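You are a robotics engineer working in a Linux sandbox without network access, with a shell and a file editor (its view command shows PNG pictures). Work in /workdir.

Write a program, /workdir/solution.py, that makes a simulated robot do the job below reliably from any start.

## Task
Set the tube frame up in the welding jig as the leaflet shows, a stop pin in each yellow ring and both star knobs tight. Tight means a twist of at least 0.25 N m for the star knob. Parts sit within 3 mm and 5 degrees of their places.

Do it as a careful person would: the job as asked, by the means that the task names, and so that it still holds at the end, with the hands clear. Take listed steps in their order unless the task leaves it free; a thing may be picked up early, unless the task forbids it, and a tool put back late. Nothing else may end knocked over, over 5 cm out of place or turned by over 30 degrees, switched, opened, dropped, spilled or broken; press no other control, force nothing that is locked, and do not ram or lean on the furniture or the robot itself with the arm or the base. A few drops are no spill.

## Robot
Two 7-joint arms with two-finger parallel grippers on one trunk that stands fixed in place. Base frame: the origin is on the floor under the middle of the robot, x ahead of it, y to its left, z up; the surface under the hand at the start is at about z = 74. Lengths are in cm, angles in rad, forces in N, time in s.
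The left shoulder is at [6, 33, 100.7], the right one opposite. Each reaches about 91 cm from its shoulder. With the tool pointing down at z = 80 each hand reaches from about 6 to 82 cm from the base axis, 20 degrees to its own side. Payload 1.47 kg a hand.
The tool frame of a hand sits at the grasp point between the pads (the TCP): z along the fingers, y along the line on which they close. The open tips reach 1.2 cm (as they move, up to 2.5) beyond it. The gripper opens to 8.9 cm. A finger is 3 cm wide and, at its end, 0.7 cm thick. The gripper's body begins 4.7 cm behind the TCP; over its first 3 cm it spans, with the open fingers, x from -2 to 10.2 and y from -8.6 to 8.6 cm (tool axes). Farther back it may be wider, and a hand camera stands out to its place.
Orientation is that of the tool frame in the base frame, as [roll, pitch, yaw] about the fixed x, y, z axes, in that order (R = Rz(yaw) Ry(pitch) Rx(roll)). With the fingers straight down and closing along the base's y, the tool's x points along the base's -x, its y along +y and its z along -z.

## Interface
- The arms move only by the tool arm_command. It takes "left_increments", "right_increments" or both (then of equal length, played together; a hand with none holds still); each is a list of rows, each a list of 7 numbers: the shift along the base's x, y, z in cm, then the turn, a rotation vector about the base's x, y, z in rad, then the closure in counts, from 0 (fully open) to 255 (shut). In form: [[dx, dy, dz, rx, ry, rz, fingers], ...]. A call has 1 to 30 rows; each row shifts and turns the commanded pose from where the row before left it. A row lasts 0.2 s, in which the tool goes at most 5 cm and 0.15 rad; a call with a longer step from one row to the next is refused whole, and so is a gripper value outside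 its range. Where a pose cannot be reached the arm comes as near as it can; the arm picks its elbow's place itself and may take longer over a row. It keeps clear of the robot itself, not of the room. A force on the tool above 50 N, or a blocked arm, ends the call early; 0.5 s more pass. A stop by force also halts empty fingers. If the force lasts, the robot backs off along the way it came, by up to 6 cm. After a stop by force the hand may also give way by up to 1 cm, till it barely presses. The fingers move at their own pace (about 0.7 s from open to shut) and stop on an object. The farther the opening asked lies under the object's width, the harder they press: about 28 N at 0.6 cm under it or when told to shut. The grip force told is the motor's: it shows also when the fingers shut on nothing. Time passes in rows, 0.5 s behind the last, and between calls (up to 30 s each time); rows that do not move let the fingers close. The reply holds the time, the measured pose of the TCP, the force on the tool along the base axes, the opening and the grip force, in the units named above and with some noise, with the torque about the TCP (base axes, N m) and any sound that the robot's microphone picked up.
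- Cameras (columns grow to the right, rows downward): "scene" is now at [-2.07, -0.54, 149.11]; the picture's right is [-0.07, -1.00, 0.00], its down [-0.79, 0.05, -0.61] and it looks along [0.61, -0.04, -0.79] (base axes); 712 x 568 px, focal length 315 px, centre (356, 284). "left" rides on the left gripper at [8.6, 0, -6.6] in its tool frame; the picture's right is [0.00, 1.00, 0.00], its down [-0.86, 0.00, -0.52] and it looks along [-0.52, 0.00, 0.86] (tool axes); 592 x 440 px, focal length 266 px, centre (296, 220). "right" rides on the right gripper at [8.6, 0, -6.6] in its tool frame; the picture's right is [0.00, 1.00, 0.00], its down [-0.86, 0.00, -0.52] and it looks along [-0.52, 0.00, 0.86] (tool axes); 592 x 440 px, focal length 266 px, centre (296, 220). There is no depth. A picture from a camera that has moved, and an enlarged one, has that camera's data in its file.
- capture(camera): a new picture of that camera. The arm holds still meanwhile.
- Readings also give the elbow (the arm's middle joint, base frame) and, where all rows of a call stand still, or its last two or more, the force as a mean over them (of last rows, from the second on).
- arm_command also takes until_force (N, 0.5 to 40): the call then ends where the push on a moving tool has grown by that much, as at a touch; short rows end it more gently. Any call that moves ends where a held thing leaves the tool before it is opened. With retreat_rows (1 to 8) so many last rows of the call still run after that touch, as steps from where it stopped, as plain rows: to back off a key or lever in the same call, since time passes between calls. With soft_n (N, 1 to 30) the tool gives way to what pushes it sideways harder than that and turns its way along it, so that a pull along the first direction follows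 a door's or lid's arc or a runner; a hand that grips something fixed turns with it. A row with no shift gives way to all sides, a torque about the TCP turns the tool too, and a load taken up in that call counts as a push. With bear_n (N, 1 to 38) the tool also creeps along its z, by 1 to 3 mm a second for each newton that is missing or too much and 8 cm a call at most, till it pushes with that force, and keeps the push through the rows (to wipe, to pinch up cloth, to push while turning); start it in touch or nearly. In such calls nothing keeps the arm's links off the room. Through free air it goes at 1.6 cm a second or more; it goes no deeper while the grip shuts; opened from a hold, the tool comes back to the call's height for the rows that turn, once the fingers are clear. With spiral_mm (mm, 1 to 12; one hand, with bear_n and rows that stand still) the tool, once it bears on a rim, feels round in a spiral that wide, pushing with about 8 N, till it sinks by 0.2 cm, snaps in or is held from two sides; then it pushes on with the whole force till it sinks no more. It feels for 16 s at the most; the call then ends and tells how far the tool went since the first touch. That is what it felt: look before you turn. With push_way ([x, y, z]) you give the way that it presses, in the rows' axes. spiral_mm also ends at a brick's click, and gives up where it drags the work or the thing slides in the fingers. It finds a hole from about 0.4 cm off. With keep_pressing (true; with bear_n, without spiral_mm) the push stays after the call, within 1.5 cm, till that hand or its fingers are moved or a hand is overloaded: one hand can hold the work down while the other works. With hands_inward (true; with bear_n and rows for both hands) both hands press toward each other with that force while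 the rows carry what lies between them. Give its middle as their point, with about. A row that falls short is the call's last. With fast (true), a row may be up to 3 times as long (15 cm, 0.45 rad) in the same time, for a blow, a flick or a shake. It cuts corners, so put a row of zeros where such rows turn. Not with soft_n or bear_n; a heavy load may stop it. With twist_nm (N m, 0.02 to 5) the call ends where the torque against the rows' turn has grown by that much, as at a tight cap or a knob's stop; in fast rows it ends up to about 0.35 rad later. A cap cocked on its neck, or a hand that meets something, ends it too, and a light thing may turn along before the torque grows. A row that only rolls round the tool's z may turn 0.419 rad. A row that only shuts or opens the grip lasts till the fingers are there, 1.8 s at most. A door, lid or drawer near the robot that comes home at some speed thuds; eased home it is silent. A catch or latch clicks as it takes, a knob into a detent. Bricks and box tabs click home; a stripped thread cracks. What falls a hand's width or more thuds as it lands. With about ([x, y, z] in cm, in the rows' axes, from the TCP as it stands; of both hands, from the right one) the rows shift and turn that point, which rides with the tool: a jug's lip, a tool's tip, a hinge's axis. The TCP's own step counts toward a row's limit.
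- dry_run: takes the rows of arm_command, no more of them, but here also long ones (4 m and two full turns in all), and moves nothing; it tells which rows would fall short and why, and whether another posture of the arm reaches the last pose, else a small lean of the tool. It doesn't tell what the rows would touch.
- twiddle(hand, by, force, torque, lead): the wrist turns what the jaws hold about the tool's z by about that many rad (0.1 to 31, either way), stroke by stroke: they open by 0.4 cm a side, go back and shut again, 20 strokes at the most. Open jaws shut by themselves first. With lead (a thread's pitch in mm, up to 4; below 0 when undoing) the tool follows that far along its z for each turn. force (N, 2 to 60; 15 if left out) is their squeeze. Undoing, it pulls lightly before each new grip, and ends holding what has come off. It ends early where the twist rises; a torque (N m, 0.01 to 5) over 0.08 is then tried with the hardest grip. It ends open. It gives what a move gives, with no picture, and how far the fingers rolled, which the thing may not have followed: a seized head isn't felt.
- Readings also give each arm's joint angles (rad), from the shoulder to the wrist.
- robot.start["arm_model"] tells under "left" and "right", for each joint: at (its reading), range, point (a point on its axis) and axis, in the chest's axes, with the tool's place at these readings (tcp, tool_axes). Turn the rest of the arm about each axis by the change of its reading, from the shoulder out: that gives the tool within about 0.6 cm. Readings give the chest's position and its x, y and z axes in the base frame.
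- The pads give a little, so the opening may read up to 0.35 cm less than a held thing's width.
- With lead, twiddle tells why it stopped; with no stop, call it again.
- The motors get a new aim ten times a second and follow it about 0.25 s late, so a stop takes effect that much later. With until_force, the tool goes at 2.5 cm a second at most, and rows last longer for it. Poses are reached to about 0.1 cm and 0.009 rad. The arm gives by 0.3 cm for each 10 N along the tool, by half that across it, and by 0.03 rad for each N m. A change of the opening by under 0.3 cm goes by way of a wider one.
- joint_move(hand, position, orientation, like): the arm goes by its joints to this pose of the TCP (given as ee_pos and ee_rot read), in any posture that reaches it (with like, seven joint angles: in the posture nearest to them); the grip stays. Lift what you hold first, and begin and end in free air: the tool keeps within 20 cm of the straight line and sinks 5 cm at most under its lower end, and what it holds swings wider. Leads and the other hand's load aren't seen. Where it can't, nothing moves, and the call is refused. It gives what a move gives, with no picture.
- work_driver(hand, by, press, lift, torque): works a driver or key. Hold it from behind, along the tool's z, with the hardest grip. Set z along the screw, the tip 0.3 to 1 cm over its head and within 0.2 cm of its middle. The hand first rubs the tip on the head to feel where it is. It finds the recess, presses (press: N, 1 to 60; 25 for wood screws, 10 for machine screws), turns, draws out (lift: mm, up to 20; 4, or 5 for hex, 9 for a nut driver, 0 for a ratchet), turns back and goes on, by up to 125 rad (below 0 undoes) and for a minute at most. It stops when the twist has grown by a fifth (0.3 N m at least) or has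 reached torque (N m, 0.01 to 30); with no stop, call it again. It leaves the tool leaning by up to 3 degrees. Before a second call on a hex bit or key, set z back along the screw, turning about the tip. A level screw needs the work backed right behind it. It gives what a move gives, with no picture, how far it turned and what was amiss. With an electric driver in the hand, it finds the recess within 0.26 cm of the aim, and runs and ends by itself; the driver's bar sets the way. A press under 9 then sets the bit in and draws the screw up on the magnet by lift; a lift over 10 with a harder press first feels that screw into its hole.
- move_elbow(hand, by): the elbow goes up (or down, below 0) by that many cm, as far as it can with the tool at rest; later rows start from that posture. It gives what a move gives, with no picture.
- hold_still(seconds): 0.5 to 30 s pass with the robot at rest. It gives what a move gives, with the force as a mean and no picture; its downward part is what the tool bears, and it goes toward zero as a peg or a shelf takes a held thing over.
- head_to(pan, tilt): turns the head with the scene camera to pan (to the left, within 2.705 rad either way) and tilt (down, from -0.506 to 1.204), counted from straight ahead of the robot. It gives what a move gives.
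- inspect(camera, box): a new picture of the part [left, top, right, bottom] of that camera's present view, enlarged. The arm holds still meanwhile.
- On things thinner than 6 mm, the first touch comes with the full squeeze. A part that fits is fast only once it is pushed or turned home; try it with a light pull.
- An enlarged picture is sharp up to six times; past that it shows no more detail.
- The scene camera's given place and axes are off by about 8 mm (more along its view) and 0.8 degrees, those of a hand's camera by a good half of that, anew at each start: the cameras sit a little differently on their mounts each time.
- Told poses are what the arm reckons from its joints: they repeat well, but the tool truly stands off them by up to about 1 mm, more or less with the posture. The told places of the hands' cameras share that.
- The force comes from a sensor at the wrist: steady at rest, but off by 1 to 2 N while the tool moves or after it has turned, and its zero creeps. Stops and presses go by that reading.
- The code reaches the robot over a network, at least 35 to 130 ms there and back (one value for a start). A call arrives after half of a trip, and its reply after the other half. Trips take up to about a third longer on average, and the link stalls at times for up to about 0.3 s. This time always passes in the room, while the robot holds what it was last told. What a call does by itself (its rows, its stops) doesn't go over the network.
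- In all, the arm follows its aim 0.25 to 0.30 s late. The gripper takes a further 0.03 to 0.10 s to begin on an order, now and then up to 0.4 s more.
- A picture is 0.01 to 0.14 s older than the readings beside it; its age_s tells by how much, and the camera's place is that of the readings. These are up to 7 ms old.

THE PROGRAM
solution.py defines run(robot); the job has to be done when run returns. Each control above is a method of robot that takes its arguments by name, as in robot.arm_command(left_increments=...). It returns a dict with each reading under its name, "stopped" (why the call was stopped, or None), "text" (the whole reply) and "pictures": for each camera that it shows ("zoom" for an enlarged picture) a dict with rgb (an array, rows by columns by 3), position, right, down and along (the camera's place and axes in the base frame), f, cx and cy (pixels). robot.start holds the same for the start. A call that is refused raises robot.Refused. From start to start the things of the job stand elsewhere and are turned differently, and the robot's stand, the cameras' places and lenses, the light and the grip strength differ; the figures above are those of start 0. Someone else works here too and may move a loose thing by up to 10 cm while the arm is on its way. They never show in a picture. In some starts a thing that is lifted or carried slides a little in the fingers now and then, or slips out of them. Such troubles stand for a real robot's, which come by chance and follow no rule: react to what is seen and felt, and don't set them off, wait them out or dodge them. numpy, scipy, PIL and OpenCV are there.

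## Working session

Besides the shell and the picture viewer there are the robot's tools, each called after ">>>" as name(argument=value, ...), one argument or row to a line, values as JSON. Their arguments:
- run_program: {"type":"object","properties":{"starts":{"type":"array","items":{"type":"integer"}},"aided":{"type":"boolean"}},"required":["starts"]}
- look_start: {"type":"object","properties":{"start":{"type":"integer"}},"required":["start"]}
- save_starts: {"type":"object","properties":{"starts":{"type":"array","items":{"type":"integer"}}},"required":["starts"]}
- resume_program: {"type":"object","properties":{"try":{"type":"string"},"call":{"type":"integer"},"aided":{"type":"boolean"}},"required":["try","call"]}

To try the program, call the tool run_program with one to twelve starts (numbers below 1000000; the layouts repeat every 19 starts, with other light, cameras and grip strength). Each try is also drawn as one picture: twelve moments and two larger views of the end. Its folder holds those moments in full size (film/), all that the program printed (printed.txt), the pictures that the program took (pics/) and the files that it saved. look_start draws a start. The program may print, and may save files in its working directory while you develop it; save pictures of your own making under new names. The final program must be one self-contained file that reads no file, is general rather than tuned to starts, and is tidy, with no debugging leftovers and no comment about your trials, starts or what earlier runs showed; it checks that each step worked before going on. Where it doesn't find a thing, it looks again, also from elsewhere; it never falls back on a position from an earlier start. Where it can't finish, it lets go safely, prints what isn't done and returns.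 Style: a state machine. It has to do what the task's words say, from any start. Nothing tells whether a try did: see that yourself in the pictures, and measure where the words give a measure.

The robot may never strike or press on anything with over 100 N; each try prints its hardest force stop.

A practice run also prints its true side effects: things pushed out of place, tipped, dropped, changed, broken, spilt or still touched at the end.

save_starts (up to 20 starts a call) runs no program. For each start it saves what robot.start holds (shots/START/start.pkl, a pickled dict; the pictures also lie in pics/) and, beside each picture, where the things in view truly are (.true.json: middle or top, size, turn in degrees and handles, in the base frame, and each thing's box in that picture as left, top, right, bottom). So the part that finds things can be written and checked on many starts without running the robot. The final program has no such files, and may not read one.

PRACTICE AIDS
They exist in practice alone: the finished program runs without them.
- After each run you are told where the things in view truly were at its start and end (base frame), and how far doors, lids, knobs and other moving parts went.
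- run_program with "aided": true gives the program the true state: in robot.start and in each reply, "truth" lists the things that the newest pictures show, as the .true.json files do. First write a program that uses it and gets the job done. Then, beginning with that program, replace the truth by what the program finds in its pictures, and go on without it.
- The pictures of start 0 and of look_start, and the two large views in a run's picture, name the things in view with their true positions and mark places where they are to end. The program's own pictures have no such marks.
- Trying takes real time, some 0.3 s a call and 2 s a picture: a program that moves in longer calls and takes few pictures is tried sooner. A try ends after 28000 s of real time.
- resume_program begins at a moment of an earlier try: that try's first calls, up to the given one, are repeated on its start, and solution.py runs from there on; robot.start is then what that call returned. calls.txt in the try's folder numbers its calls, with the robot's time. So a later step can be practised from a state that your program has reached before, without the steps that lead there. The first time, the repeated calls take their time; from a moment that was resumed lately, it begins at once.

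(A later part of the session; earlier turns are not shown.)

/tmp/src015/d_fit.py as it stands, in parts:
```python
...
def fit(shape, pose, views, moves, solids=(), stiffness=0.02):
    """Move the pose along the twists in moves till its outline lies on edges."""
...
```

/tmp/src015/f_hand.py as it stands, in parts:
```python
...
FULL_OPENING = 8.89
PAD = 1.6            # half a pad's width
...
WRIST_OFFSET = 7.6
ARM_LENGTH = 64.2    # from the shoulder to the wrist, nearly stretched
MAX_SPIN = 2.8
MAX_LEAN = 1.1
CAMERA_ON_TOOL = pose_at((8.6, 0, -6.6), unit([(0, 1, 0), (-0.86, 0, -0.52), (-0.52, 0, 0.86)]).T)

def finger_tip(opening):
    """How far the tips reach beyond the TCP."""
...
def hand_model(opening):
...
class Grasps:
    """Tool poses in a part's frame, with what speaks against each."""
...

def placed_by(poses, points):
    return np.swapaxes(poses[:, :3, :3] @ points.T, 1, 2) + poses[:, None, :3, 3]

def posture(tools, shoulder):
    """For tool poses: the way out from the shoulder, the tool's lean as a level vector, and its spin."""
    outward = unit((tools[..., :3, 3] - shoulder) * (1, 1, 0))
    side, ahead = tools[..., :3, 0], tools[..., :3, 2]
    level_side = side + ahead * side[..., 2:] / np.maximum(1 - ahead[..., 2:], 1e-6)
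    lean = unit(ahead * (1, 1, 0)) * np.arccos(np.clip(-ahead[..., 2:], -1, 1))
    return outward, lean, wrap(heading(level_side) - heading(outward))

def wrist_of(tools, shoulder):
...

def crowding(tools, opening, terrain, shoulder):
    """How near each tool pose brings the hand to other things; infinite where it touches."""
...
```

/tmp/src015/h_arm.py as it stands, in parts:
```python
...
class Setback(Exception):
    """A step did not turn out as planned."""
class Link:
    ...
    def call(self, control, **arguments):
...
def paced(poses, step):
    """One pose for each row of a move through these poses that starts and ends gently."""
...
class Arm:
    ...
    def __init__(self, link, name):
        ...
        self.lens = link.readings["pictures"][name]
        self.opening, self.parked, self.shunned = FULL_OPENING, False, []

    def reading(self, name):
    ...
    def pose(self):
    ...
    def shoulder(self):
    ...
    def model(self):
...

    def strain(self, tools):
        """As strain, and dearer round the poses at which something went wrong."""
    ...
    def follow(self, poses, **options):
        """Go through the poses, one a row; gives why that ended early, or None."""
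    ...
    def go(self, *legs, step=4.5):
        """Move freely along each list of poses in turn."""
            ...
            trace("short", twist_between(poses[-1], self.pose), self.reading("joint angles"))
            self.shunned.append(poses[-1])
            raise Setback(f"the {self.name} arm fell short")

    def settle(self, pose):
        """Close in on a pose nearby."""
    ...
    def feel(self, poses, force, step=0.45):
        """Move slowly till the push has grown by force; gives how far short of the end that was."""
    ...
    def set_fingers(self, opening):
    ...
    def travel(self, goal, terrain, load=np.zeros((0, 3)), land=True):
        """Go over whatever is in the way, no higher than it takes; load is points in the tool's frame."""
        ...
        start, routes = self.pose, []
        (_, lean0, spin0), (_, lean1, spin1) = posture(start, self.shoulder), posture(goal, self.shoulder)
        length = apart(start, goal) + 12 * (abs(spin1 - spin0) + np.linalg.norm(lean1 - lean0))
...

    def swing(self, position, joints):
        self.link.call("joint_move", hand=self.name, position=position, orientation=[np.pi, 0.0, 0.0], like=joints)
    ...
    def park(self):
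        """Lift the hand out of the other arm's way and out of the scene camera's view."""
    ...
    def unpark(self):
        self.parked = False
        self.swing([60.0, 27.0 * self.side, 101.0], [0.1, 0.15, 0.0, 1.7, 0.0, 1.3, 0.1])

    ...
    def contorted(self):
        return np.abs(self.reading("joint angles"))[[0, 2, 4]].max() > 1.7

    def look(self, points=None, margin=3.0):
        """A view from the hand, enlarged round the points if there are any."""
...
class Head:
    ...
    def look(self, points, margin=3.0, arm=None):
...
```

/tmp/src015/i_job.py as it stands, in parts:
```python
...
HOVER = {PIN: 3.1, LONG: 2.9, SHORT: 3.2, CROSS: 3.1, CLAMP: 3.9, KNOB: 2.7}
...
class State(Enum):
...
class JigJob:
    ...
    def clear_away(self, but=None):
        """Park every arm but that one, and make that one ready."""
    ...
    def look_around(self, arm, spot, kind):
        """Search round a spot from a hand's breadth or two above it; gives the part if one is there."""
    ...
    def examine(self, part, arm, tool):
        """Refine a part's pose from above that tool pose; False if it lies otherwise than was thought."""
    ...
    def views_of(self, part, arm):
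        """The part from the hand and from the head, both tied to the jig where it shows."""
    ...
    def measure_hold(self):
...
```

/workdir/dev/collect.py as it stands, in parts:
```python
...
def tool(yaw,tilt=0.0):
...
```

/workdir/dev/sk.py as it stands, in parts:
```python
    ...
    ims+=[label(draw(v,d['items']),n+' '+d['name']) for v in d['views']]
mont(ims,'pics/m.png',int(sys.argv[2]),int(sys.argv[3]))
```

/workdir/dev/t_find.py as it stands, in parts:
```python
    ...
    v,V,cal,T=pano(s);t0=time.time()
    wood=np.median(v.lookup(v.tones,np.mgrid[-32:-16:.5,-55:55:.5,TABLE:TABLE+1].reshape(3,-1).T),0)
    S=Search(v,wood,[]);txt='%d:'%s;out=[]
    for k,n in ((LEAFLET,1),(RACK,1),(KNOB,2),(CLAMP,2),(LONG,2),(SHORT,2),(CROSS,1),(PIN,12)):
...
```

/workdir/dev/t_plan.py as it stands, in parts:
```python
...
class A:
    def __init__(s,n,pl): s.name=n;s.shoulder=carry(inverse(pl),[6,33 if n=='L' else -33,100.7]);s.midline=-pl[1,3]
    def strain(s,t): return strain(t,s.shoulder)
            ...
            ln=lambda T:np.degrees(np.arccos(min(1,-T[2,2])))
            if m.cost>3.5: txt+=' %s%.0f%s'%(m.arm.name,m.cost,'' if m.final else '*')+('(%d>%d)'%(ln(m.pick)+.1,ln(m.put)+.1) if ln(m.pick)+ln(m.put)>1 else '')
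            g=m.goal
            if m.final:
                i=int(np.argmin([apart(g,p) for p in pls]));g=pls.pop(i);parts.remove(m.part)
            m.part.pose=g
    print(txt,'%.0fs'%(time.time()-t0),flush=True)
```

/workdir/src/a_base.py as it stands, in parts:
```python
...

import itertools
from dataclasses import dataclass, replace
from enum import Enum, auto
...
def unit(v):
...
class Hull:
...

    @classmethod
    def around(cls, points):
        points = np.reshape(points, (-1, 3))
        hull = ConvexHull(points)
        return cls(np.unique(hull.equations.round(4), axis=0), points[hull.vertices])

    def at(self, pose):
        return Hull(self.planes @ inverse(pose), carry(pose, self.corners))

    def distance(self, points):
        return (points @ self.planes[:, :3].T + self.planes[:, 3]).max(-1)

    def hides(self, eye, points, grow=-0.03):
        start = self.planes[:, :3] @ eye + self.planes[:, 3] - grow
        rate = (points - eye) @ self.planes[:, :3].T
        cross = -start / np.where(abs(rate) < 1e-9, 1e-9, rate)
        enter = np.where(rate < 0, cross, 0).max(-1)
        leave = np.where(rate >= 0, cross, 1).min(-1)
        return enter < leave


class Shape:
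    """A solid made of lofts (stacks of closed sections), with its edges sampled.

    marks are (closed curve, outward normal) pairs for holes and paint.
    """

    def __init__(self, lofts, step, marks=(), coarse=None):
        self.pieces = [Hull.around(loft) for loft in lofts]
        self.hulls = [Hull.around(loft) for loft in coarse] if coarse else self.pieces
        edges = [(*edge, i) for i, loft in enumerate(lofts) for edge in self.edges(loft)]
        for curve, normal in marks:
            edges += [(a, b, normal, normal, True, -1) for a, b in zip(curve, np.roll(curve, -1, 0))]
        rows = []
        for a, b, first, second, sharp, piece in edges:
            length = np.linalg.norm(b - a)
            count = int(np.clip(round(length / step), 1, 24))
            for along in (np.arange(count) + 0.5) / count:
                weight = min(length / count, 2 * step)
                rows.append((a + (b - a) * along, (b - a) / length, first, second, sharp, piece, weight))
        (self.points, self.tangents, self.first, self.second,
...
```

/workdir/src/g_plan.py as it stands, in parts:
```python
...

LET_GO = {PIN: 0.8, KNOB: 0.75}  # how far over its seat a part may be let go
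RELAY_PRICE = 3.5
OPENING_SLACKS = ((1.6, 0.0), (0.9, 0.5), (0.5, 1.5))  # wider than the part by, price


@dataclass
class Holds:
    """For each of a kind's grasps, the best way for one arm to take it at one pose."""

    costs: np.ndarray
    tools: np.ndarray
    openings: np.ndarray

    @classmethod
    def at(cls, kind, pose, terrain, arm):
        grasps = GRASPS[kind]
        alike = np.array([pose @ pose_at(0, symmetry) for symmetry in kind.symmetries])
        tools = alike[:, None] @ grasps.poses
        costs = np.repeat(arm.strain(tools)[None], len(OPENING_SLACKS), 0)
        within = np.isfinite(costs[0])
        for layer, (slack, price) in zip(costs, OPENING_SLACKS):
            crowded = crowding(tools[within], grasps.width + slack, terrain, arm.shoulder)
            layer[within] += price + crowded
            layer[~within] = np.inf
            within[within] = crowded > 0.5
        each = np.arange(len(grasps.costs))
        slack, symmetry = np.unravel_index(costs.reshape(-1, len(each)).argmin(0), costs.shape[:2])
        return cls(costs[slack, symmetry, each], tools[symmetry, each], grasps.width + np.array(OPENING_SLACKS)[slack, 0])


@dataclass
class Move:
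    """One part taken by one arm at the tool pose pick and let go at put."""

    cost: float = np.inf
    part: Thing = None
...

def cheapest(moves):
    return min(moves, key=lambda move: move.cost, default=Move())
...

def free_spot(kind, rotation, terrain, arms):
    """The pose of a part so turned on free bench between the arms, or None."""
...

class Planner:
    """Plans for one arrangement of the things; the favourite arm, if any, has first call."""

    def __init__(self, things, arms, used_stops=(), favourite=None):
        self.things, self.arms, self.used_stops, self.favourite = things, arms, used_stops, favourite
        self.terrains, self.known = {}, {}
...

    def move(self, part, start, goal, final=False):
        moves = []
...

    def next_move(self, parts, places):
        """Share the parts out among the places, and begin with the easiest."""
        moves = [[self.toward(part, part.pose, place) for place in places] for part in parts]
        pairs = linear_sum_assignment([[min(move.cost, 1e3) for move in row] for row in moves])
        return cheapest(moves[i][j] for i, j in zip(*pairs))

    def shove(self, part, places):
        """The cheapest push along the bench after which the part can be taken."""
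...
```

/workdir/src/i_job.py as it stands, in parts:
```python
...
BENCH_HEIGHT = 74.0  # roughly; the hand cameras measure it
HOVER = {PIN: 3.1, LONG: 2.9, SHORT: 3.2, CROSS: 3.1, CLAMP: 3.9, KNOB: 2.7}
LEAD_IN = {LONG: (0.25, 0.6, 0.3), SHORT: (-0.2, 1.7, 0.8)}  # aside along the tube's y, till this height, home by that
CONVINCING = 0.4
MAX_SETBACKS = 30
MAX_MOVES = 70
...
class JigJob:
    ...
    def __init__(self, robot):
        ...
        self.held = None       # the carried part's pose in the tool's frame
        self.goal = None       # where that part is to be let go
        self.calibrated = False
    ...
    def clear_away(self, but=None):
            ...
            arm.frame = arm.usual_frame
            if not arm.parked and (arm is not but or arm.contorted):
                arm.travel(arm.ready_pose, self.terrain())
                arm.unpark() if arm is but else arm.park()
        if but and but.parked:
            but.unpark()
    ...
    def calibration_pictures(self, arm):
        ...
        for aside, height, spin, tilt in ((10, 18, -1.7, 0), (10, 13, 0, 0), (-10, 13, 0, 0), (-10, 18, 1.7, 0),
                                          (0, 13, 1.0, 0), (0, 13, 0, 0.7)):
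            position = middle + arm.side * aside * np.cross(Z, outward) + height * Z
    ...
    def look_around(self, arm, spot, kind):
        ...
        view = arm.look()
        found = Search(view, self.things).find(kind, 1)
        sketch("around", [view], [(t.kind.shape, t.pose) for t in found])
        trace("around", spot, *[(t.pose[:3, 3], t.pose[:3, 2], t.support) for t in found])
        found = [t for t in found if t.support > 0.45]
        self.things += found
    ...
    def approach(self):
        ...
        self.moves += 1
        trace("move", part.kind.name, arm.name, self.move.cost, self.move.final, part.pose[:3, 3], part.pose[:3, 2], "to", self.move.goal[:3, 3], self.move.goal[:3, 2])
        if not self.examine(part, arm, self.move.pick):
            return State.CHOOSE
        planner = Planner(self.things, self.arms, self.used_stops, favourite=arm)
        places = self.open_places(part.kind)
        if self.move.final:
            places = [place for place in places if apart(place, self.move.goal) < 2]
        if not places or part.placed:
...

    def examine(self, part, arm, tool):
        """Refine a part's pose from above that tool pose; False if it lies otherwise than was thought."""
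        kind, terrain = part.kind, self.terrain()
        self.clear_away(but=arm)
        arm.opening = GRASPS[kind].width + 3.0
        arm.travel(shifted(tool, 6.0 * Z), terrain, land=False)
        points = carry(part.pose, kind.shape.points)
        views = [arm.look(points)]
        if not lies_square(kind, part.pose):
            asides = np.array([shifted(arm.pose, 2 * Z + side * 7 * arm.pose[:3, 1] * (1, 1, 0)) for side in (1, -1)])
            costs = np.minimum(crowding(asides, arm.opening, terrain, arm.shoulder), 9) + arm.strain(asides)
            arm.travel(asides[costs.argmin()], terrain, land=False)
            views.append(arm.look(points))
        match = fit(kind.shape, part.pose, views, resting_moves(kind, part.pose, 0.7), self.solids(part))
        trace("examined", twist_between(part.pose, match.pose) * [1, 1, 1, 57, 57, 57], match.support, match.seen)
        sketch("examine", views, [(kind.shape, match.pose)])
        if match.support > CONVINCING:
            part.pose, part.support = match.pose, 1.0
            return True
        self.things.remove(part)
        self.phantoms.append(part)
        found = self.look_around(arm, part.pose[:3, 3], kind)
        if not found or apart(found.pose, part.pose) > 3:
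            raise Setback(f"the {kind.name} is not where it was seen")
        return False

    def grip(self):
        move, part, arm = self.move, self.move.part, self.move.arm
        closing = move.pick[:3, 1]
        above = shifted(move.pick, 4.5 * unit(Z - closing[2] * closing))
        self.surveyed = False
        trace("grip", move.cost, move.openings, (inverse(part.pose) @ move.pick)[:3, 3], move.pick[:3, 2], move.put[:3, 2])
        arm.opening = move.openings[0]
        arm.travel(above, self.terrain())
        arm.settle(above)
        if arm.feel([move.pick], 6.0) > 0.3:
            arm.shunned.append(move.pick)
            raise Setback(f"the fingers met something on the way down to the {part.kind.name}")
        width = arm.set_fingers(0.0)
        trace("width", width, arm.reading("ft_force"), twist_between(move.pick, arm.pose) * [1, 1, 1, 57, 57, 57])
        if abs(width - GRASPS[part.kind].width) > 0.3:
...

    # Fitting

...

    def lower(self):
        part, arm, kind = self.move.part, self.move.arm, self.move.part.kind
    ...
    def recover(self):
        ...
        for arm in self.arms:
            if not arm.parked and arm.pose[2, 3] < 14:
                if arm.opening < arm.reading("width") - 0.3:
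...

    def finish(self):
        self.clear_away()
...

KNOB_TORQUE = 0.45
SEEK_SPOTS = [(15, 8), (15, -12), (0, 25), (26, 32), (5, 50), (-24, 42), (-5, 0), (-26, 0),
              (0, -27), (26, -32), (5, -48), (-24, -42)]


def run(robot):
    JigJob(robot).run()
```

```bash
cd /workdir && cat > /tmp/e.py <<'E'
import sys;sys.path.insert(0,'dev')
from ed import *
sub('f_hand.py',('''ARM_LENGTH = 64.2    # from the shoulder to the wrist, nearly stretched
''','''UPPER_ARM, FOREARM = 29.8, 35.1
FOREARM_SKEW = 0.22  # of the axis about which it rolls
ARM_LENGTH = 64.2    # from the shoulder to the wrist, nearly stretched
'''),('MAX_LEAN = 1.1\n','MAX_LEAN = 1.1\n'))
swap('f_hand.py','    @classmethod\n    def listed','def placed_by','''    @classmethod
    def listed(cls, entries, width):
        """From (tool axes, point of the part, its place across the pad, its depth behind the tips, cost)."""
        poses = [pose_at(point, axes) @ pose_at((-across, 0, depth - finger_tip(width)))
                 for axes, point, across, depth, _ in entries]
        return cls(np.array(poses), np.array([entry[-1] for entry in entries]), width)

    @classmethod
    def for_round(cls, yaws, tilts, point, width):
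        seats = [(0, 1.1), (0, 0.7), (0, 0.35)]
        seats += [(side * across, depth) for side in (1, -1)
                  for across, depth in ((0.5, 0.9), (0.4, 0.35), (0.8, 0.5), (1.25, 0.7))]
        return cls.listed([(tool_axes(yaw, tilt), point, across, depth,
                            abs(across) + 2 * (1.1 - depth) ** 2 + 4 * abs(np.sin(2 * yaw)))
                           for yaw in np.radians(yaws) for tilt in np.radians(tilts) for across, depth in seats], width)

    @classmethod
    def for_long(cls, offsets, lows, rolls=()):
        """Across a tube or bar, with the pads' lowest corner so low under its middle; rolled ones from its sides."""
        holds = list(itertools.product([0], np.radians([-30, -15, 0, 15, 25, 35, 45, 55]), offsets, lows))
        holds += itertools.product(np.radians(rolls), np.radians([0, 15, 35, 50]), offsets[:5], (0.3, -0.3))
        return cls.listed([(turn(X * roll) @ tool_axes(yaw, tilt), offset * X, 0,
                            (low - PAD * abs(np.sin(tilt))) / np.cos(tilt), (offset / 4) ** 2 + 4 * (lows[0] - low))
                           for yaw in (0, np.pi) for roll, tilt, offset, low in holds], TUBE)


GRASPS = {
    PIN: Grasps.for_round([0], [*range(-135, 136, 15), 22, 37, 52, -38, -52, 78, -78, 128], 0.6 * Z, 2.4),
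    LONG: Grasps.for_long([0, 2.5, -2.5, 5, -5, 7.5, -7.5, 9.7, -9.7], [0.9, 0.3, -0.25], [90, -90]),
    SHORT: Grasps.for_long([0, 1.5, -1.5, 3, -3, 4.5, -4.5], [0.9, 0.3, -0.25], [90, -90]),
    CROSS: Grasps.for_long([0, 1.7, 3.4, 4.3], [0.9, 0.3, -0.25]),
    CLAMP: Grasps.for_long([0, 2, 4, 7], [0.36], [90]),
    KNOB: Grasps.for_round([90, -90, 78, -78, 102, -102],
                           [-45, -33, -15, 0, 15, 25, 35, 45, 55, 62, 90, -90, 123, 135, -135], 0 * Z, 4.3),
}


def drawn_back(tool, distance):
    """The tool moved off what it grips, as straight up as its pads allow."""
    closing = tool[:3, 1]
    return shifted(tool, distance * unit(Z - closing[2] * closing))


''')
swap('f_hand.py','def strain(','def crowding','''def wrist_bend(ahead, wrist):
    """How far the tool points under the forearm's line with the elbow up; the wrist may flip where that is none."""
    stretch = np.linalg.norm(wrist, axis=-1, keepdims=True)
    fold = np.arccos(np.clip((stretch ** 2 + FOREARM ** 2 - UPPER_ARM ** 2) / (2 * stretch * FOREARM), -1, 1))
    dip = fold + FOREARM_SKEW - np.arcsin(wrist[..., 2:] / stretch)
    return -(ahead * (unit(wrist * (1, 1, 0)) * np.sin(dip) + Z * np.cos(dip))).sum(-1)


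def strain(tools, shoulder):
    """How awkward each tool pose is for the arm; infinite where it is out of reach."""
    lean, spin = posture(tools, shoulder)
    lean, wrist = np.linalg.norm(lean, axis=-1), wrist_of(tools, shoulder) - shoulder
    stretch, out = np.linalg.norm(wrist, axis=-1), np.linalg.norm(wrist[..., :2], axis=-1)
    bend = wrist_bend(tools[..., :3, 2], wrist)
    cost = (2 * lean ** 2 + 0.1 * spin ** 2 + 8 * abs(tools[..., 2, 1]) + 20 * np.maximum(0.3 - bend, 0) ** 2
            + (np.maximum(stretch - 60, 0) / 3) ** 2 + (np.maximum(30 - out, 0) / 8) ** 2)
    possible = (stretch < ARM_LENGTH) & (out > 15) & (abs(spin) < MAX_SPIN) & (lean < MAX_LEAN) & (bend > -0.25)
    return np.where(possible, cost, np.inf)


''')
sub('f_hand.py',('''    """For tool poses: the way out from the shoulder, the tool's lean as a level vector, and its spin."""
    outward = unit((tools[..., :3, 3] - shoulder) * (1, 1, 0))
''','''    """For tool poses: the lean as a level vector, and the spin, counted from the way out from the shoulder."""
'''),('return outward, lean, wrap(heading(level_side) - heading(outward))','return lean, wrap(heading(level_side) - heading(tools[..., :3, 3] - shoulder))'))

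# ---- planning
sub('g_plan.py',('''LET_GO = {PIN: 0.8, KNOB: 0.75}  # how far over its seat a part may be let go
''','''HOVER = {PIN: 3.1, LONG: 2.9, SHORT: 3.2, CROSS: 3.1, CLAMP: 3.9, KNOB: 1.95}
PIN_DROP = 0.8
THREAD = 0.75  # a knob comes down so far as it is screwed on
'''),('''  # wider than the part by, price
''','''  # wider than the part by, price

# How a part can be put down to be taken afresh: turned so when let go, from so high, to come to lie so.
PUT_FLAT = [(FLAT, 0.0, FLAT)]
PUT_MITRED = PUT_FLAT + [way for side in (ON_SIDE, ON_SIDE.T)
                         for way in ((side, 0.0, side), (turn(0.39 * rotvec_of(side)), 0.4, FLAT))]
LAY_BYS = {PIN: PUT_FLAT + [(ON_END, PIN_DROP, ON_END)], LONG: PUT_MITRED, SHORT: PUT_MITRED, CROSS: PUT_FLAT,
           CLAMP: PUT_FLAT + [(ON_SIDE, 0.0, ON_SIDE), (turn(X * 0.73), 0.45, FLAT)],
           KNOB: PUT_FLAT + [(ON_SIDE, 0.4, ON_SIDE)]}
'''))
swap('g_plan.py','@dataclass\nclass Move','def cheapest','''@dataclass
class Stop:
    """Where a part is set down from hover above, at most drop short of that, and how it then lies."""

    seat: np.ndarray
    hover: float
    drop: float
    rest: np.ndarray
    final: bool = False

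    @classmethod
    def in_jig(cls, kind, place):
        seat = shifted(place, THREAD * Z) if kind is KNOB else place
        return cls(seat, HOVER[kind], PIN_DROP if kind is PIN else 0.0, seat, final=True)


@dataclass
class Move:
    """One part taken by one arm at the tool pose pick and let go at put."""

    cost: float = np.inf
    part: Thing = None
    arm: "Arm" = None
    pick: np.ndarray = None
    put: np.ndarray = None
    openings: tuple = ()
    stop: Stop = None


''')
swap('g_plan.py','def free_spot','class Planner','''def free_spot(footprint, terrain, arms):
    """A point of the bench between the arms round which there is room for the footprint, or None."""
    between = (-20, np.mean([arm.shoulder[1] for arm in arms]), TABLE)
    spots = np.mgrid[-31:-16:1.0, -40:41:1.0, TABLE:TABLE + 1].reshape(3, -1).T
    spots = spots[np.argsort(np.linalg.norm((spots - between) * (1.5, 1, 1), axis=1))]
    under = spots[:, None] + footprint
    crowded = sum(((terrain.height(under, margin) > TABLE) | ~on_bench(under, margin)).any(1) for margin in (1, 2, 4))
    return spots[crowded.argmin()] if crowded.min() < 3 else None


''')
swap('g_plan.py','    def move(self','    def next_move','''    def move(self, part, start, stop):
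        moves = []
        for arm in self.arms:
            take, leave = self.holds(part, start, arm), self.holds(part, shifted(stop.seat, stop.drop * Z), arm)
            costs = GRASPS[part.kind].costs + take.costs + leave.costs
            if start is part.pose:
                costs += 30 * max(SURE - part.support, 0) + arm.parked * self.parked_price
            best = costs.argmin()
            moves.append(Move(costs[best], part, arm, take.tools[best], leave.tools[best],
                              (take.openings[best], leave.openings[best]), stop))
        return cheapest(moves)

    def lay_bys(self, kind):
        """Stops on the free bench, from which a part can be taken afresh."""
        if kind not in self.known:
            self.known[kind] = []
            for (held, drop, lying), yaw in itertools.product(LAY_BYS[kind], spins(Z, 8)):
                if kind in SMALL and held is FLAT and yaw[0, 0] < 1:
                    continue
                seat, rest = (pose_at(Z * kind.shape.drop(rotation), yaw @ rotation) for rotation in (held, lying))
                pivot = kind.shape.points[(kind.shape.points @ held[2]).argmin()]
                toppling = (carry(seat, pivot) - carry(rest, pivot)) * (1, 1, 0)
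                hand = np.outer((3, 6, 9), unit(toppling))
                spot = free_spot(np.r_[carry(seat, kind.shape.points[::7]), hand], self.terrain(), self.arms)
                if spot is not None:
                    self.known[kind].append(Stop(shifted(seat, spot), 1.5 + drop, drop, shifted(rest, spot + toppling)))
        return self.known[kind]

    def covered(self, part):
        """Whether another part lies on this one."""
        top = carry(part.pose, 0.8 * part.kind.shape.points) + 0.7 * Z
        return any(t.pose[2, 3] > part.pose[2, 3] + 1 and (hull.distance(top) < 0).any()
                   for t in self.things if t.kind in ORDER for hull in t.solids)

    def blocked(self, part, place):
        """Whether another loose part lies at that place."""
        points = carry(place, part.kind.shape.points[::3]) + np.array([0, 2, 4])[:, None, None] * Z
        return any((hull.distance(points) < 0).any() for t in self.things
                   if t is not part and t.kind is part.kind and not t.placed for hull in t.solids)

    def toward(self, part, start, place, relays=2):
        """The first of the moves that take the part to its place, with the cost of them all."""
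        moves = [self.move(part, start, Stop.in_jig(part.kind, place))]
        if relays and moves[0].cost > RELAY_PRICE + 1:
            for stop in self.lay_bys(part.kind):
                first = self.move(part, start, stop)
                repeats = sum(angle_between(stop.seat, used.seat) < 0.1 for used in self.used_stops)
                cost = first.cost + RELAY_PRICE * (1 + repeats)
                if cost < cheapest(moves).cost:
                    moves.append(replace(first, cost=cost + self.toward(part, stop.rest, place, relays - 1).cost))
        return cheapest(moves)

''')
sub('g_plan.py',('''    """Plans for one arrangement of the things; the favourite arm, if any, has first call."""''','''    """Plans for one arrangement of the things; beginning with a parked arm costs parked_price."""'''),
('used_stops=(), favourite=None):','used_stops=(), parked_price=0.3):'),('self.used_stops, self.favourite = things, arms, used_stops, favourite','self.used_stops, self.parked_price = things, arms, used_stops, parked_price'),
('''        moves = [[self.toward(part, part.pose, place) for place in places] for part in parts]
''','''        moves = [[Move() if self.blocked(part, place) else self.toward(part, part.pose, place) for place in places]
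                 for part in parts]
'''))

# ---- arm
sub('h_arm.py',('''        self.opening, self.parked, self.shunned = FULL_OPENING, False, []
''','''        self.opening, self.shunned = FULL_OPENING, []
        self.parked = self.fell_short = False
'''),('''            self.shunned.append(poses[-1])
''','''            self.shunned.append(poses[-1])
            self.fell_short = True
'''),('(_, lean0, spin0), (_, lean1, spin1)','(lean0, spin0), (lean1, spin1)'),
('''    def swing(self''','''    def rise(self, height):
        """Go straight up to that height, and toward the shoulder where the arm doesn't manage that."""
        for inward in (0, 0, 6, 6):
            if self.pose[2, 3] < height - 1:
                way = inward * unit((self.shoulder - self.pose[:3, 3]) * (1, 1, 0)) + Z * (height - self.pose[2, 3])
                self.follow(paced([self.pose, shifted(self.pose, way)], 2.0))

    def swing(self'''),('''        self.parked = False
        self.swing([60''','''        self.parked = self.fell_short = False
        self.swing([60'''),
('''        return np.abs(self.reading("joint angles"))[[0, 2, 4]].max() > 1.7
''','''        joints = np.array(self.reading("joint angles"))
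        return self.fell_short or abs(joints[[0, 2, 4]]).max() > 1.7 or joints[5] < 0.1
'''))

# ---- job
sub('i_job.py',('HOVER = {PIN: 3.1, LONG: 2.9, SHORT: 3.2, CROSS: 3.1, CLAMP: 3.9, KNOB: 2.7}\n',''),
('''LEAD_IN = {LONG: (0.25, 0.6, 0.3), SHORT: (-0.2, 1.7, 0.8)}  # aside along the tube's y, till this height, home by that
CONVINCING = 0.4
''','''# A mitred tube comes down so far aside along its y, and slides home between these heights.
LEAD_IN = {LONG: (0.25, 0.6, 0.3), SHORT: (-0.2, 1.7, 0.8)}
KNOB_TORQUE = 0.45
SEEK_SPOTS = [(15, 8), (15, -12), (0, 25), (26, 32), (5, 50), (-24, 42), (-5, 0), (-26, 0),
              (0, -27), (26, -32), (5, -48), (-24, -42)]
'''),('''KNOB_TORQUE = 0.45
SEEK_SPOTS = [(15, 8), (15, -12), (0, 25), (26, 32), (5, 50), (-24, 42), (-5, 0), (-26, 0),
              (0, -27), (26, -32), (5, -48), (-24, -42)]


def run''','def run'),
('''        self.goal = None       # where that part is to be let go''','''        self.seat = None       # where that part is to be set down'''),
('''            if not arm.parked and (arm is not but or arm.contorted):
                arm.travel(arm.ready_pose, self.terrain())
                arm.unpark() if arm is but else arm.park()
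''','''            if not arm.parked and arm.contorted:
                arm.rise(20.0)
                arm.unpark()
            if not arm.parked and arm is not but:
                arm.travel(arm.ready_pose, self.terrain())
                arm.park()
'''),('(0, 13, 1.0, 0), (0, 13, 0, 0.7)','(0, 13, 0.7, 0), (0, 12, 1.4, 0.65)'),
('found = [t for t in found if t.support > 0.45]','found = [t for t in found if t.support > POSSIBLE + 0.03]'),
('self.move.final, part.pose[:3, 3], part.pose[:3, 2], "to", self.move.goal[:3, 3], self.move.goal[:3, 2])','self.move.stop.final, part.pose[:3, 3], part.pose[:3, 2], "to", self.move.stop.seat[:3, 3], self.move.stop.seat[:3, 2])'),
('favourite=arm','parked_price=3.0'),
('''        if self.move.final:
            places = [place for place in places if apart(place, self.move.goal) < 2]''','''        if self.move.stop.final:
            places = [place for place in places if apart(place, self.move.stop.seat) < 2]'''))
swap('i_job.py','    def examine(self','    # Fitting','''    def examine(self, part, arm, tool):
        """Refine a part's pose from above that tool pose; False if it lies otherwise than was thought."""
        kind, terrain = part.kind, self.terrain()
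        self.clear_away(but=arm)
        arm.opening = GRASPS[kind].width + 3.0
        arm.travel(drawn_back(tool, 6.0), terrain, land=False)
        points = carry(part.pose, kind.shape.points)
        views, starts = [arm.look(points)], [part.pose]
        if not lies_square(kind, part.pose):
            pivot = pose_at(part.pose[:3, 3])
            asides = np.array([nudged(pivot, np.r_[Z, spin * tool[:3, 2]]) @ inverse(pivot) @ arm.pose
                               for spin in (0.8, -0.8)])
            costs = np.minimum(crowding(asides, arm.opening, terrain, arm.shoulder), 9) + arm.strain(asides)
            if costs.min() < np.inf:
                arm.travel(asides[costs.argmin()], terrain, land=False)
                views.append(arm.look(points))
            starts += [shifted(part.pose, np.multiply(part.sight, depth)) for depth in (-3, -2, -1, 1, 2, 3)]
        match = max((fit(kind.shape, start, views, resting_moves(kind, start, 0.7), self.solids(part))
                     for start in starts), key=lambda match: merit(kind, match))
        match = fit(kind.shape, match.pose, views, resting_moves(kind, match.pose, 0.5), self.solids(part))
        trace("examined", twist_between(part.pose, match.pose) * [1, 1, 1, 57, 57, 57], match.support, match.seen)
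        sketch("examine", views, [(kind.shape, match.pose)])
        if match.support > LIKELY:
            part.pose, part.support = match.pose, 1.0
            return True
        self.things.remove(part)
        self.phantoms.append(part)
        found = self.look_around(arm, part.pose[:3, 3], kind)
        if not found or apart(found.pose, part.pose) > 3:
            raise Setback(f"the {kind.name} is not where it was seen")
        return False

    def grip(self):
        move, part, arm = self.move, self.move.part, self.move.arm
        above = drawn_back(move.pick, 4.5)
        self.surveyed = False
        trace("grip", move.cost, move.openings, (inverse(part.pose) @ move.pick)[:3, 3], move.pick[:3, 2], move.put[:3, 2])
        arm.opening = move.openings[0]
        arm.travel(above, self.terrain())
        arm.settle(above)
        if arm.feel([move.pick], 6.0) > 0.3:
            arm.shunned.append(move.pick)
            raise Setback(f"the fingers met something on the way down to the {part.kind.name}")
        width = arm.set_fingers(0.0)
        trace("width", width, arm.reading("ft_force"), twist_between(move.pick, arm.pose) * [1, 1, 1, 57, 57, 57])
        if abs(width - np.ptp(carry(part.pose, part.kind.shape.points) @ move.pick[:3, 1])) > 0.3:
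            arm.set_fingers(move.openings[0])
            raise Setback(f"the fingers shut to {width:.1f} cm, which is not the {part.kind.name}")
        self.held = inverse(arm.pose) @ part.pose
        self.held[1, 3] = 0.0
        self.seat = shifted(move.put @ inverse(move.pick) @ part.pose, -move.stop.drop * Z)
        arm.go([above], step=1.5)
        self.check_hold()
        return State.CARRY

    def holding(self):
        return self.held is not None and self.move.arm.reading("width") > 0.7

    def check_hold(self):
        if not self.holding():
            raise Setback(f"the {self.move.part.kind.name} is no longer in the fingers")

    def carry(self):
        part, arm = self.move.part, self.move.arm
        load = carry(self.held, part.kind.shape.points[::2])
        arm.travel(shifted(self.seat, self.move.stop.hover * Z) @ inverse(self.held), self.terrain(part), load)
        self.check_hold()
        return State.LOWER

''')
swap('i_job.py','    def lower(self','    def shove(self','''    def align(self, aside):
        """Bring the part over its seat, so far aside; gives the tool poses that set it down there and in the seat."""
        part, arm = self.move.part, self.move.arm
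        for _ in range(3):
            self.measure_hold()
            if self.move.stop.final or part.kind is PIN:
                self.seat = part.nearest_alike(self.seat)
            home = self.seat @ inverse(self.held)
            entry = shifted(home, aside * self.seat[:3, 1])
            hover = shifted(entry, self.move.stop.hover * Z)
            change = np.hypot(*(hover - arm.pose)[:2, 3]) + 10 * angle_between(hover, arm.pose)
            if crowding(hover[None], GRASPS[part.kind].width, self.terrain(part), arm.shoulder)[0] == np.inf:
                raise Setback(f"the {part.kind.name} has turned too far in the fingers")
            arm.settle(hover)
            if change < 0.8:
                break
        return entry, home

    def lower(self):
        """Set the part down by feel; if it stops short, look again and then feel round for its seat."""
        move, arm, kind = self.move, self.move.arm, self.move.part.kind
        aside, *heights = LEAD_IN.get(kind, (0,)) if move.stop.final else (0,)
        opened = hand_model(move.openings[1])
        for attempt, share in enumerate((1, 1, 0, 0.5)):
            entry, home = self.align(share * aside)
            hand = carry(home, np.r_[arm.model.fingers, opened.fingers, opened.body])
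            stay = np.clip((self.terrain(move.part).height(hand) + 0.15 - hand[:, 2]).max(), -0.2, move.stop.drop + 0.4)
            way = [shifted(pose, height * Z) for pose, height in zip((entry, home), heights)]
            arm.feel(way + [shifted(home, stay * Z)], 8.0 if kind is LONG else 5.0, step=0.3)
            self.check_hold()
            low_enough = home[2, 3] + max(stay, 0) + 0.4
            trace("lowered", kind.name, attempt, "stay", stay, arm.reading("ft_force"), twist_between(home, arm.pose) * [1, 1, 1, 57, 57, 57])
            if arm.pose[2, 3] > low_enough and attempt and not aside:
                arm.follow([arm.pose] * 3, bear_n=9, spiral_mm=3 + attempt, push_way=[0, 0, -1])
                self.check_hold()
                trace("spiral left", twist_between(home, arm.pose))
            if arm.pose[2, 3] <= low_enough or not move.stop.final:
                return State.RELEASE
            arm.go([shifted(arm.pose, Z * (home[2, 3] + move.stop.hover - arm.pose[2, 3]))], step=1.5)
        raise Setback(f"the {kind.name} does not go into its place")

    def release(self):
        """Let go, lift the hand and see where the part has come to rest."""
        part, arm, stop, kind = self.move.part, self.move.arm, self.move.stop, self.move.part.kind
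        part.pose, self.held = arm.pose @ self.held, None
        arm.set_fingers(self.move.openings[1])
        arm.go([drawn_back(arm.pose, 5.0)], step=1.5)
        part.pose = part.nearest_alike(stop.rest)
        if not stop.final:
            self.used_stops.append(stop)
            return State.CHOOSE
        self.used_stops = []
        views = self.views_of(part, arm)
        moves = np.r_[resting_moves(kind, part.pose, 0.1 if kind is PIN else 0.4), freedoms([0.6 * Z])]
        match = fit(kind.shape, part.pose, views, moves, self.solids(part))
        trace("rests", kind.name, twist_between(part.pose, match.pose) * [1, 1, 1, 57, 57, 57], match.support, match.seen)
        sketch("rests", views, [(kind.shape, match.pose)])
        if match.support < POSSIBLE:
            self.things.remove(part)
            raise Setback(f"the {kind.name} does not show in its place")
        part.pose = match.pose
        return State.CHOOSE

''')
swap('i_job.py','            if not arm.parked and arm.pose[2, 3] < 14','    def finish','''            if not arm.parked:
                if arm.opening < arm.reading("width") - 0.3:
                    arm.set_fingers(arm.reading("width") + 0.8)
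                arm.rise(14.0)
        return State.SURVEY if self.calibrated else State.CALIBRATE

    def put_aside(self):
        """Lower the held part onto the free bench, or where it is if the arm doesn't get there."""
        part, arm = self.move.part, self.move.arm
        shape, terrain = part.kind.shape, self.terrain(part)
        arm.rise(arm.pose[2, 3] + 4.0)
        part.pose = arm.pose @ self.held
        spot = free_spot(shape.points[::7] @ part.pose[:3, :3].T, terrain, self.arms)
        if spot is not None:
            with contextlib.suppress(Setback):
                over = shifted(arm.pose, (spot - part.pose[:3, 3]) * (1, 1, 0))
                arm.travel(over, terrain, carry(self.held, 1.2 * shape.points[::2]) + 2 * Z, land=False)
        if self.holding():
            lowest = carry(arm.pose @ self.held, shape.points)[:, 2].min()
            arm.feel([shifted(arm.pose, Z * (TABLE - 1.0 - lowest))], 8.0)

''')
sub('a_base.py',('import itertools\n','import contextlib\nimport itertools\n'))
sub('i_job.py',('Search(view, self.things).find','Search(view, self.things, self.phantoms).find'))
sub('dev/t_find.py',("    wood=np.median(v.lookup(v.tones,np.mgrid[-32:-16:.5,-55:55:.5,TABLE:TABLE+1].reshape(3,-1).T),0)\n",""),("Search(v,wood,[])","Search(v,[])"),("'%.0fs'%(time.time()-t0),flush","'%.0fs'%(time.time()-t0),__import__('resource').getrusage(0).ru_maxrss//1000,flush"))
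sub('dev/t_plan.py',("s.midline=","s.parked=False;s.midline="),("m.final else","m.stop.final else"),("g=m.goal","g=m.stop.rest"),("if m.final:","if m.stop.final:"))
E
python3 /tmp/e.py && python3 dev/build.py && time bash dev/par.sh dev/t_find.py
```

```text
2020 lines
0:  stop (31s) 0.70 0.68 0.68 0.66 0.65 0.59 0.54 0.52 0.51 0.43 |0.41[19,-18,-1 d25.8 T138/0] 0.40[21,-2,-1 d11.2 T138/0] MISSED [] 42s 327
1:  stop (31s) 0.71 0.69 0.68 0.64 0.57 0.57 0.57 0.56 0.52 0.51 |0.41[18,6,-1 d15.3 T137/0] 0.40[21,-9,-2 d30.3 T89/0] MISSED [] 42s 380
2:  stop (34s) 0.73 0.70 0.66 0.65 0.60 0.60 0.58 0.57 0.56 0.67 |0.41[36,46,-0 d22.3 T35/0] 0.41[-4,44,-1 d13.3 T63/0] MISSED [] 43s 400
3:  stop (31s) 0.67 0.67 0.66 0.64 0.62 0.62 0.59 0.59 0.55 0.51 |0.42[21,-23,-2 d24.8 T98/0] 0.41[-4,48,-1 d18.6 T77/0] MISSED [] 42s 414
4:  stop (38s) 0.73 0.69 0.68 0.64 0.60 0.58 0.57 0.55 0.50 0.42 |0.41[32,61,-2 d31.4 T53/0] 0.40[19,-9,-1 d30.0 T137/0] MISSED [] 50s 428
5:  stop (32s) 0.69 0.65 0.64 0.64 0.63 0.61 0.57 0.57 0.55 0.44 |0.44[19,3,-1 d22.4 T138/0] 0.41[19,7,-1 d18.6 T138/0] MISSED [] 41s 428
6:  stop (31s) 0.68 0.68 0.68 0.67 0.65 0.59 0.56 0.53 0.53 0.50 |0.41[19,-7,-1 d8.8 T138/0] 0.40[19,6,-1 d8.1 T138/0] MISSED [] 40s 428
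7:  stop (36s) 0.77 0.73 0.71 0.69 0.69 0.65 0.64 0.63 0.59 0.57 |0.40[19,-16,-1 d25.9 T138/0] 0.40[19,-6,-1 d15.7 T138/0] MISSED [] 44s 428
8:  stop (39s) 0.70 0.63 0.60 0.59 0.58 0.58 0.56 0.55 0.54 0.53[!35,-25,-2 d51.5 T80/0] |0.43[19,8,-1 d17.8 T41/90] 0.39[18,-5,-1 d29.5 T138/90] MISSED [([-11.6, 22.8, -2.0], 90)] 51s 428
9:  stop (38s) 0.72 0.69 0.66 0.65 0.62 0.60 0.59 0.55 0.54 0.52 |0.40[19,-2,-1 d25.6 T41/0] 0.39[18,15,-1 d10.5 T138/0] MISSED [] 51s 320
10: stop (33s) 0.66 0.64 0.62 0.61 0.60 0.55 0.54 0.54 0.53 0.48 |0.44[16,8,-1 d10.2 T138/0] 0.44[16,7,-1 d11.6 T138/0] MISSED [] 43s 370
11: stop (30s) 0.74 0.70 0.69 0.68 0.66 0.63 0.62 0.61 0.55 0.55 |0.42[-12,-19,1 d21.1 T67/0] 0.41[17,-14,-1 d31.2 T138/90] MISSED [] 43s 391
12: stop (39s) 0.68 0.67 0.66 0.65 0.62 0.61 0.56 0.55 0.53 0.50 |0.47[10,8,2 d24.5 T41/0] 0.46[10,3,2 d25.1 T43/0] MISSED [] 48s 412
13: stop (34s) 0.69 0.67 0.67 0.66 0.63 0.59 0.59 0.54 0.54 0.51 |0.43[19,2,-1 d9.6 T41/0] 0.40[19,-17,-1 d28.5 T138/0] MISSED [] 45s 412
14: stop (30s) 0.70 0.69 0.64 0.61 0.61 0.55 0.54 0.53 0.52 0.48 |0.41[18,3,-1 d16.5 T138/0] 0.41[18,8,-1 d12.0 T137/0] MISSED [] 42s 412
15: stop (38s) 0.70 0.68 0.68 0.65 0.59 0.59 0.57 0.53 0.52 0.48 |0.41[19,-6,-1 d4.2 T138/0] 0.40[18,-17,-1 d13.8 T138/0] MISSED [] 47s 412
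16: stop (38s) 0.71 0.69 0.68 0.64 0.64 0.60 0.59 0.56 0.55 0.55 |0.42[18,6,-1 d20.9 T138/0] 0.41[18,7,-1 d19.7 T138/0] MISSED [] 49s 418
17: stop (32s) 0.74 0.71 0.69 0.69 0.67 0.67 0.64 0.63 0.61 0.58 |0.40[21,21,-2 d10.1 T94/0] 0.40[20,-10,-1 d32.9 T139/0] MISSED [] 43s 426
18: stop (36s) 0.66 0.64 0.63 0.62 0.61 0.55 0.53 0.53 0.51 0.47 |0.40[18,8,-1 d7.6 T137/0] 0.39[19,-6,-1 d20.5 T137/0] MISSED [] 48s 426
real	7m43.867s
user	14m10.273s
sys	0m5.004s
```

```bash
cd /workdir && grep -n -E "sketch .* (survey|around)|left the tool" runs/015_start10/trace.txt | cut -c1-80 | head -12; grep -n -E "sketch .* (survey|around)|left the tool" runs/015_start9/trace.txt | cut -c1-80| head -5; cat > dev/t_sk.py <<'E'
"""run n kind count : search in a sketch"""
from lib import *
import resource
cv2.setNumThreads(1)
d=load_sketch(sys.argv[1],int(sys.argv[2]));k=next(k for k in ORDER if k.name.startswith(sys.argv[3]))
v=d['views'][0];known=[t for t in d['others']+[d['part']] if t and (t.placed or t.kind is not k)]
t0=time.time();print(resource.getrusage(0).ru_maxrss//1000)
F=Search(v,known).find(k,int(sys.argv[4]))
for f in F: print(f.pose[:3,3],f.pose[:3,0],f.pose[:3,2],'%.2f'%f.support)
print(time.time()-t0,resource.getrusage(0).ru_maxrss//1000)
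mont([label(draw(v,[(k.shape,f.pose)],(f.pose[:3,3],k.shape.radius+2),300),'%.2f'%f.support) for f in F],'pics/m.png',4,300)
E
```

```text
10:sketch 1 survey
27:stopped stopped in row 11 (left hand): the held thing left the tool; the comm
28:!! carry: the left arm was stopped: stopped in row 11 (left hand): the held t
33:sketch 3 survey
220:stopped stopped in row 8 (left hand): the held thing left the tool; the comm
221:!! grip: the left arm was stopped: stopped in row 8 (left hand): the held th
232:sketch 23 survey
374:sketch 35 survey
400:sketch 37 survey
413:sketch 39 around
428:sketch 40 survey
441:sketch 42 around
10:sketch 1 survey
342:sketch 35 survey
387:stopped stopped in row 8 (right hand): the held thing left the tool; the com
388:!! carry: the right arm was stopped: stopped in row 8 (right hand): the held
404:sketch 40 survey
```

```bash
cd /workdir && python3 dev/t_sk.py 015_start10 23 stop 8; cp pics/m.png pics/m1.png; sed -n '233p;375p;429p' runs/015_start10/trace.txt | cut -c1-1500 | grep -o "(stop pin[^)]*)\|^found"; python3 dev/t_sk.py 015_start9 40 long 2
```

```text
122
[-19.02  -1.71  -1.3 ] [-1.  0. -0.] [ 0.  0. -1.] 0.65
[-22.64  12.3   -2.08] [ 0.  0. -1.] [0.98 0.19 0.  ] 0.51
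[ 3.24 28.49  1.81] [-0.33 -0.67 -0.66] [-0.21 -0.63  0.75] 0.62
[27.15 32.71 -1.1 ] [1. 0. 0.] [0. 0. 1.] 0.49
[16.33  6.36 -1.24] [ 0.75 -0.   -0.67] [-0.67 -0.01 -0.75] 0.44
[10.4  17.35  1.88] [ 0.73  0.   -0.68] [0.68 0.   0.73] 0.44
[-39.02 -43.53  -1.5 ] [ 0.44 -0.21 -0.88] [-0.82  0.31 -0.48] 0.43
[ 16.63 -16.44  -1.11] [ 0.75 -0.   -0.67] [-0.67 -0.01 -0.75] 0.42
38.79423522949219 289
found
(stop pin [-19.02 -1.71 -1.30] -1.00 0.65)
(stop pin [-22.64 12.30 -2.08] 0.00 0.51)
(stop pin [27.15 32.71 -1.10] 1.00 0.49)
(stop pin [19.75 -7.96 -1.95] -0.02 0.38)
found
(stop pin [-19.03 -1.72 -1.30] -1.00 0.65)
(stop pin [-39.28 -35.66 -2.09] 0.02 0.38)
found
(stop pin [-19.03 -1.71 -1.30] -1.00 0.65)
(stop pin [5.21 28.55 0.78] 0.21 0.36)
122
[  4.31 -29.98  -2.  ] [-1.    0.08  0.  ] [0.08 1.   0.  ] 0.84
6.106735706329346 275
```

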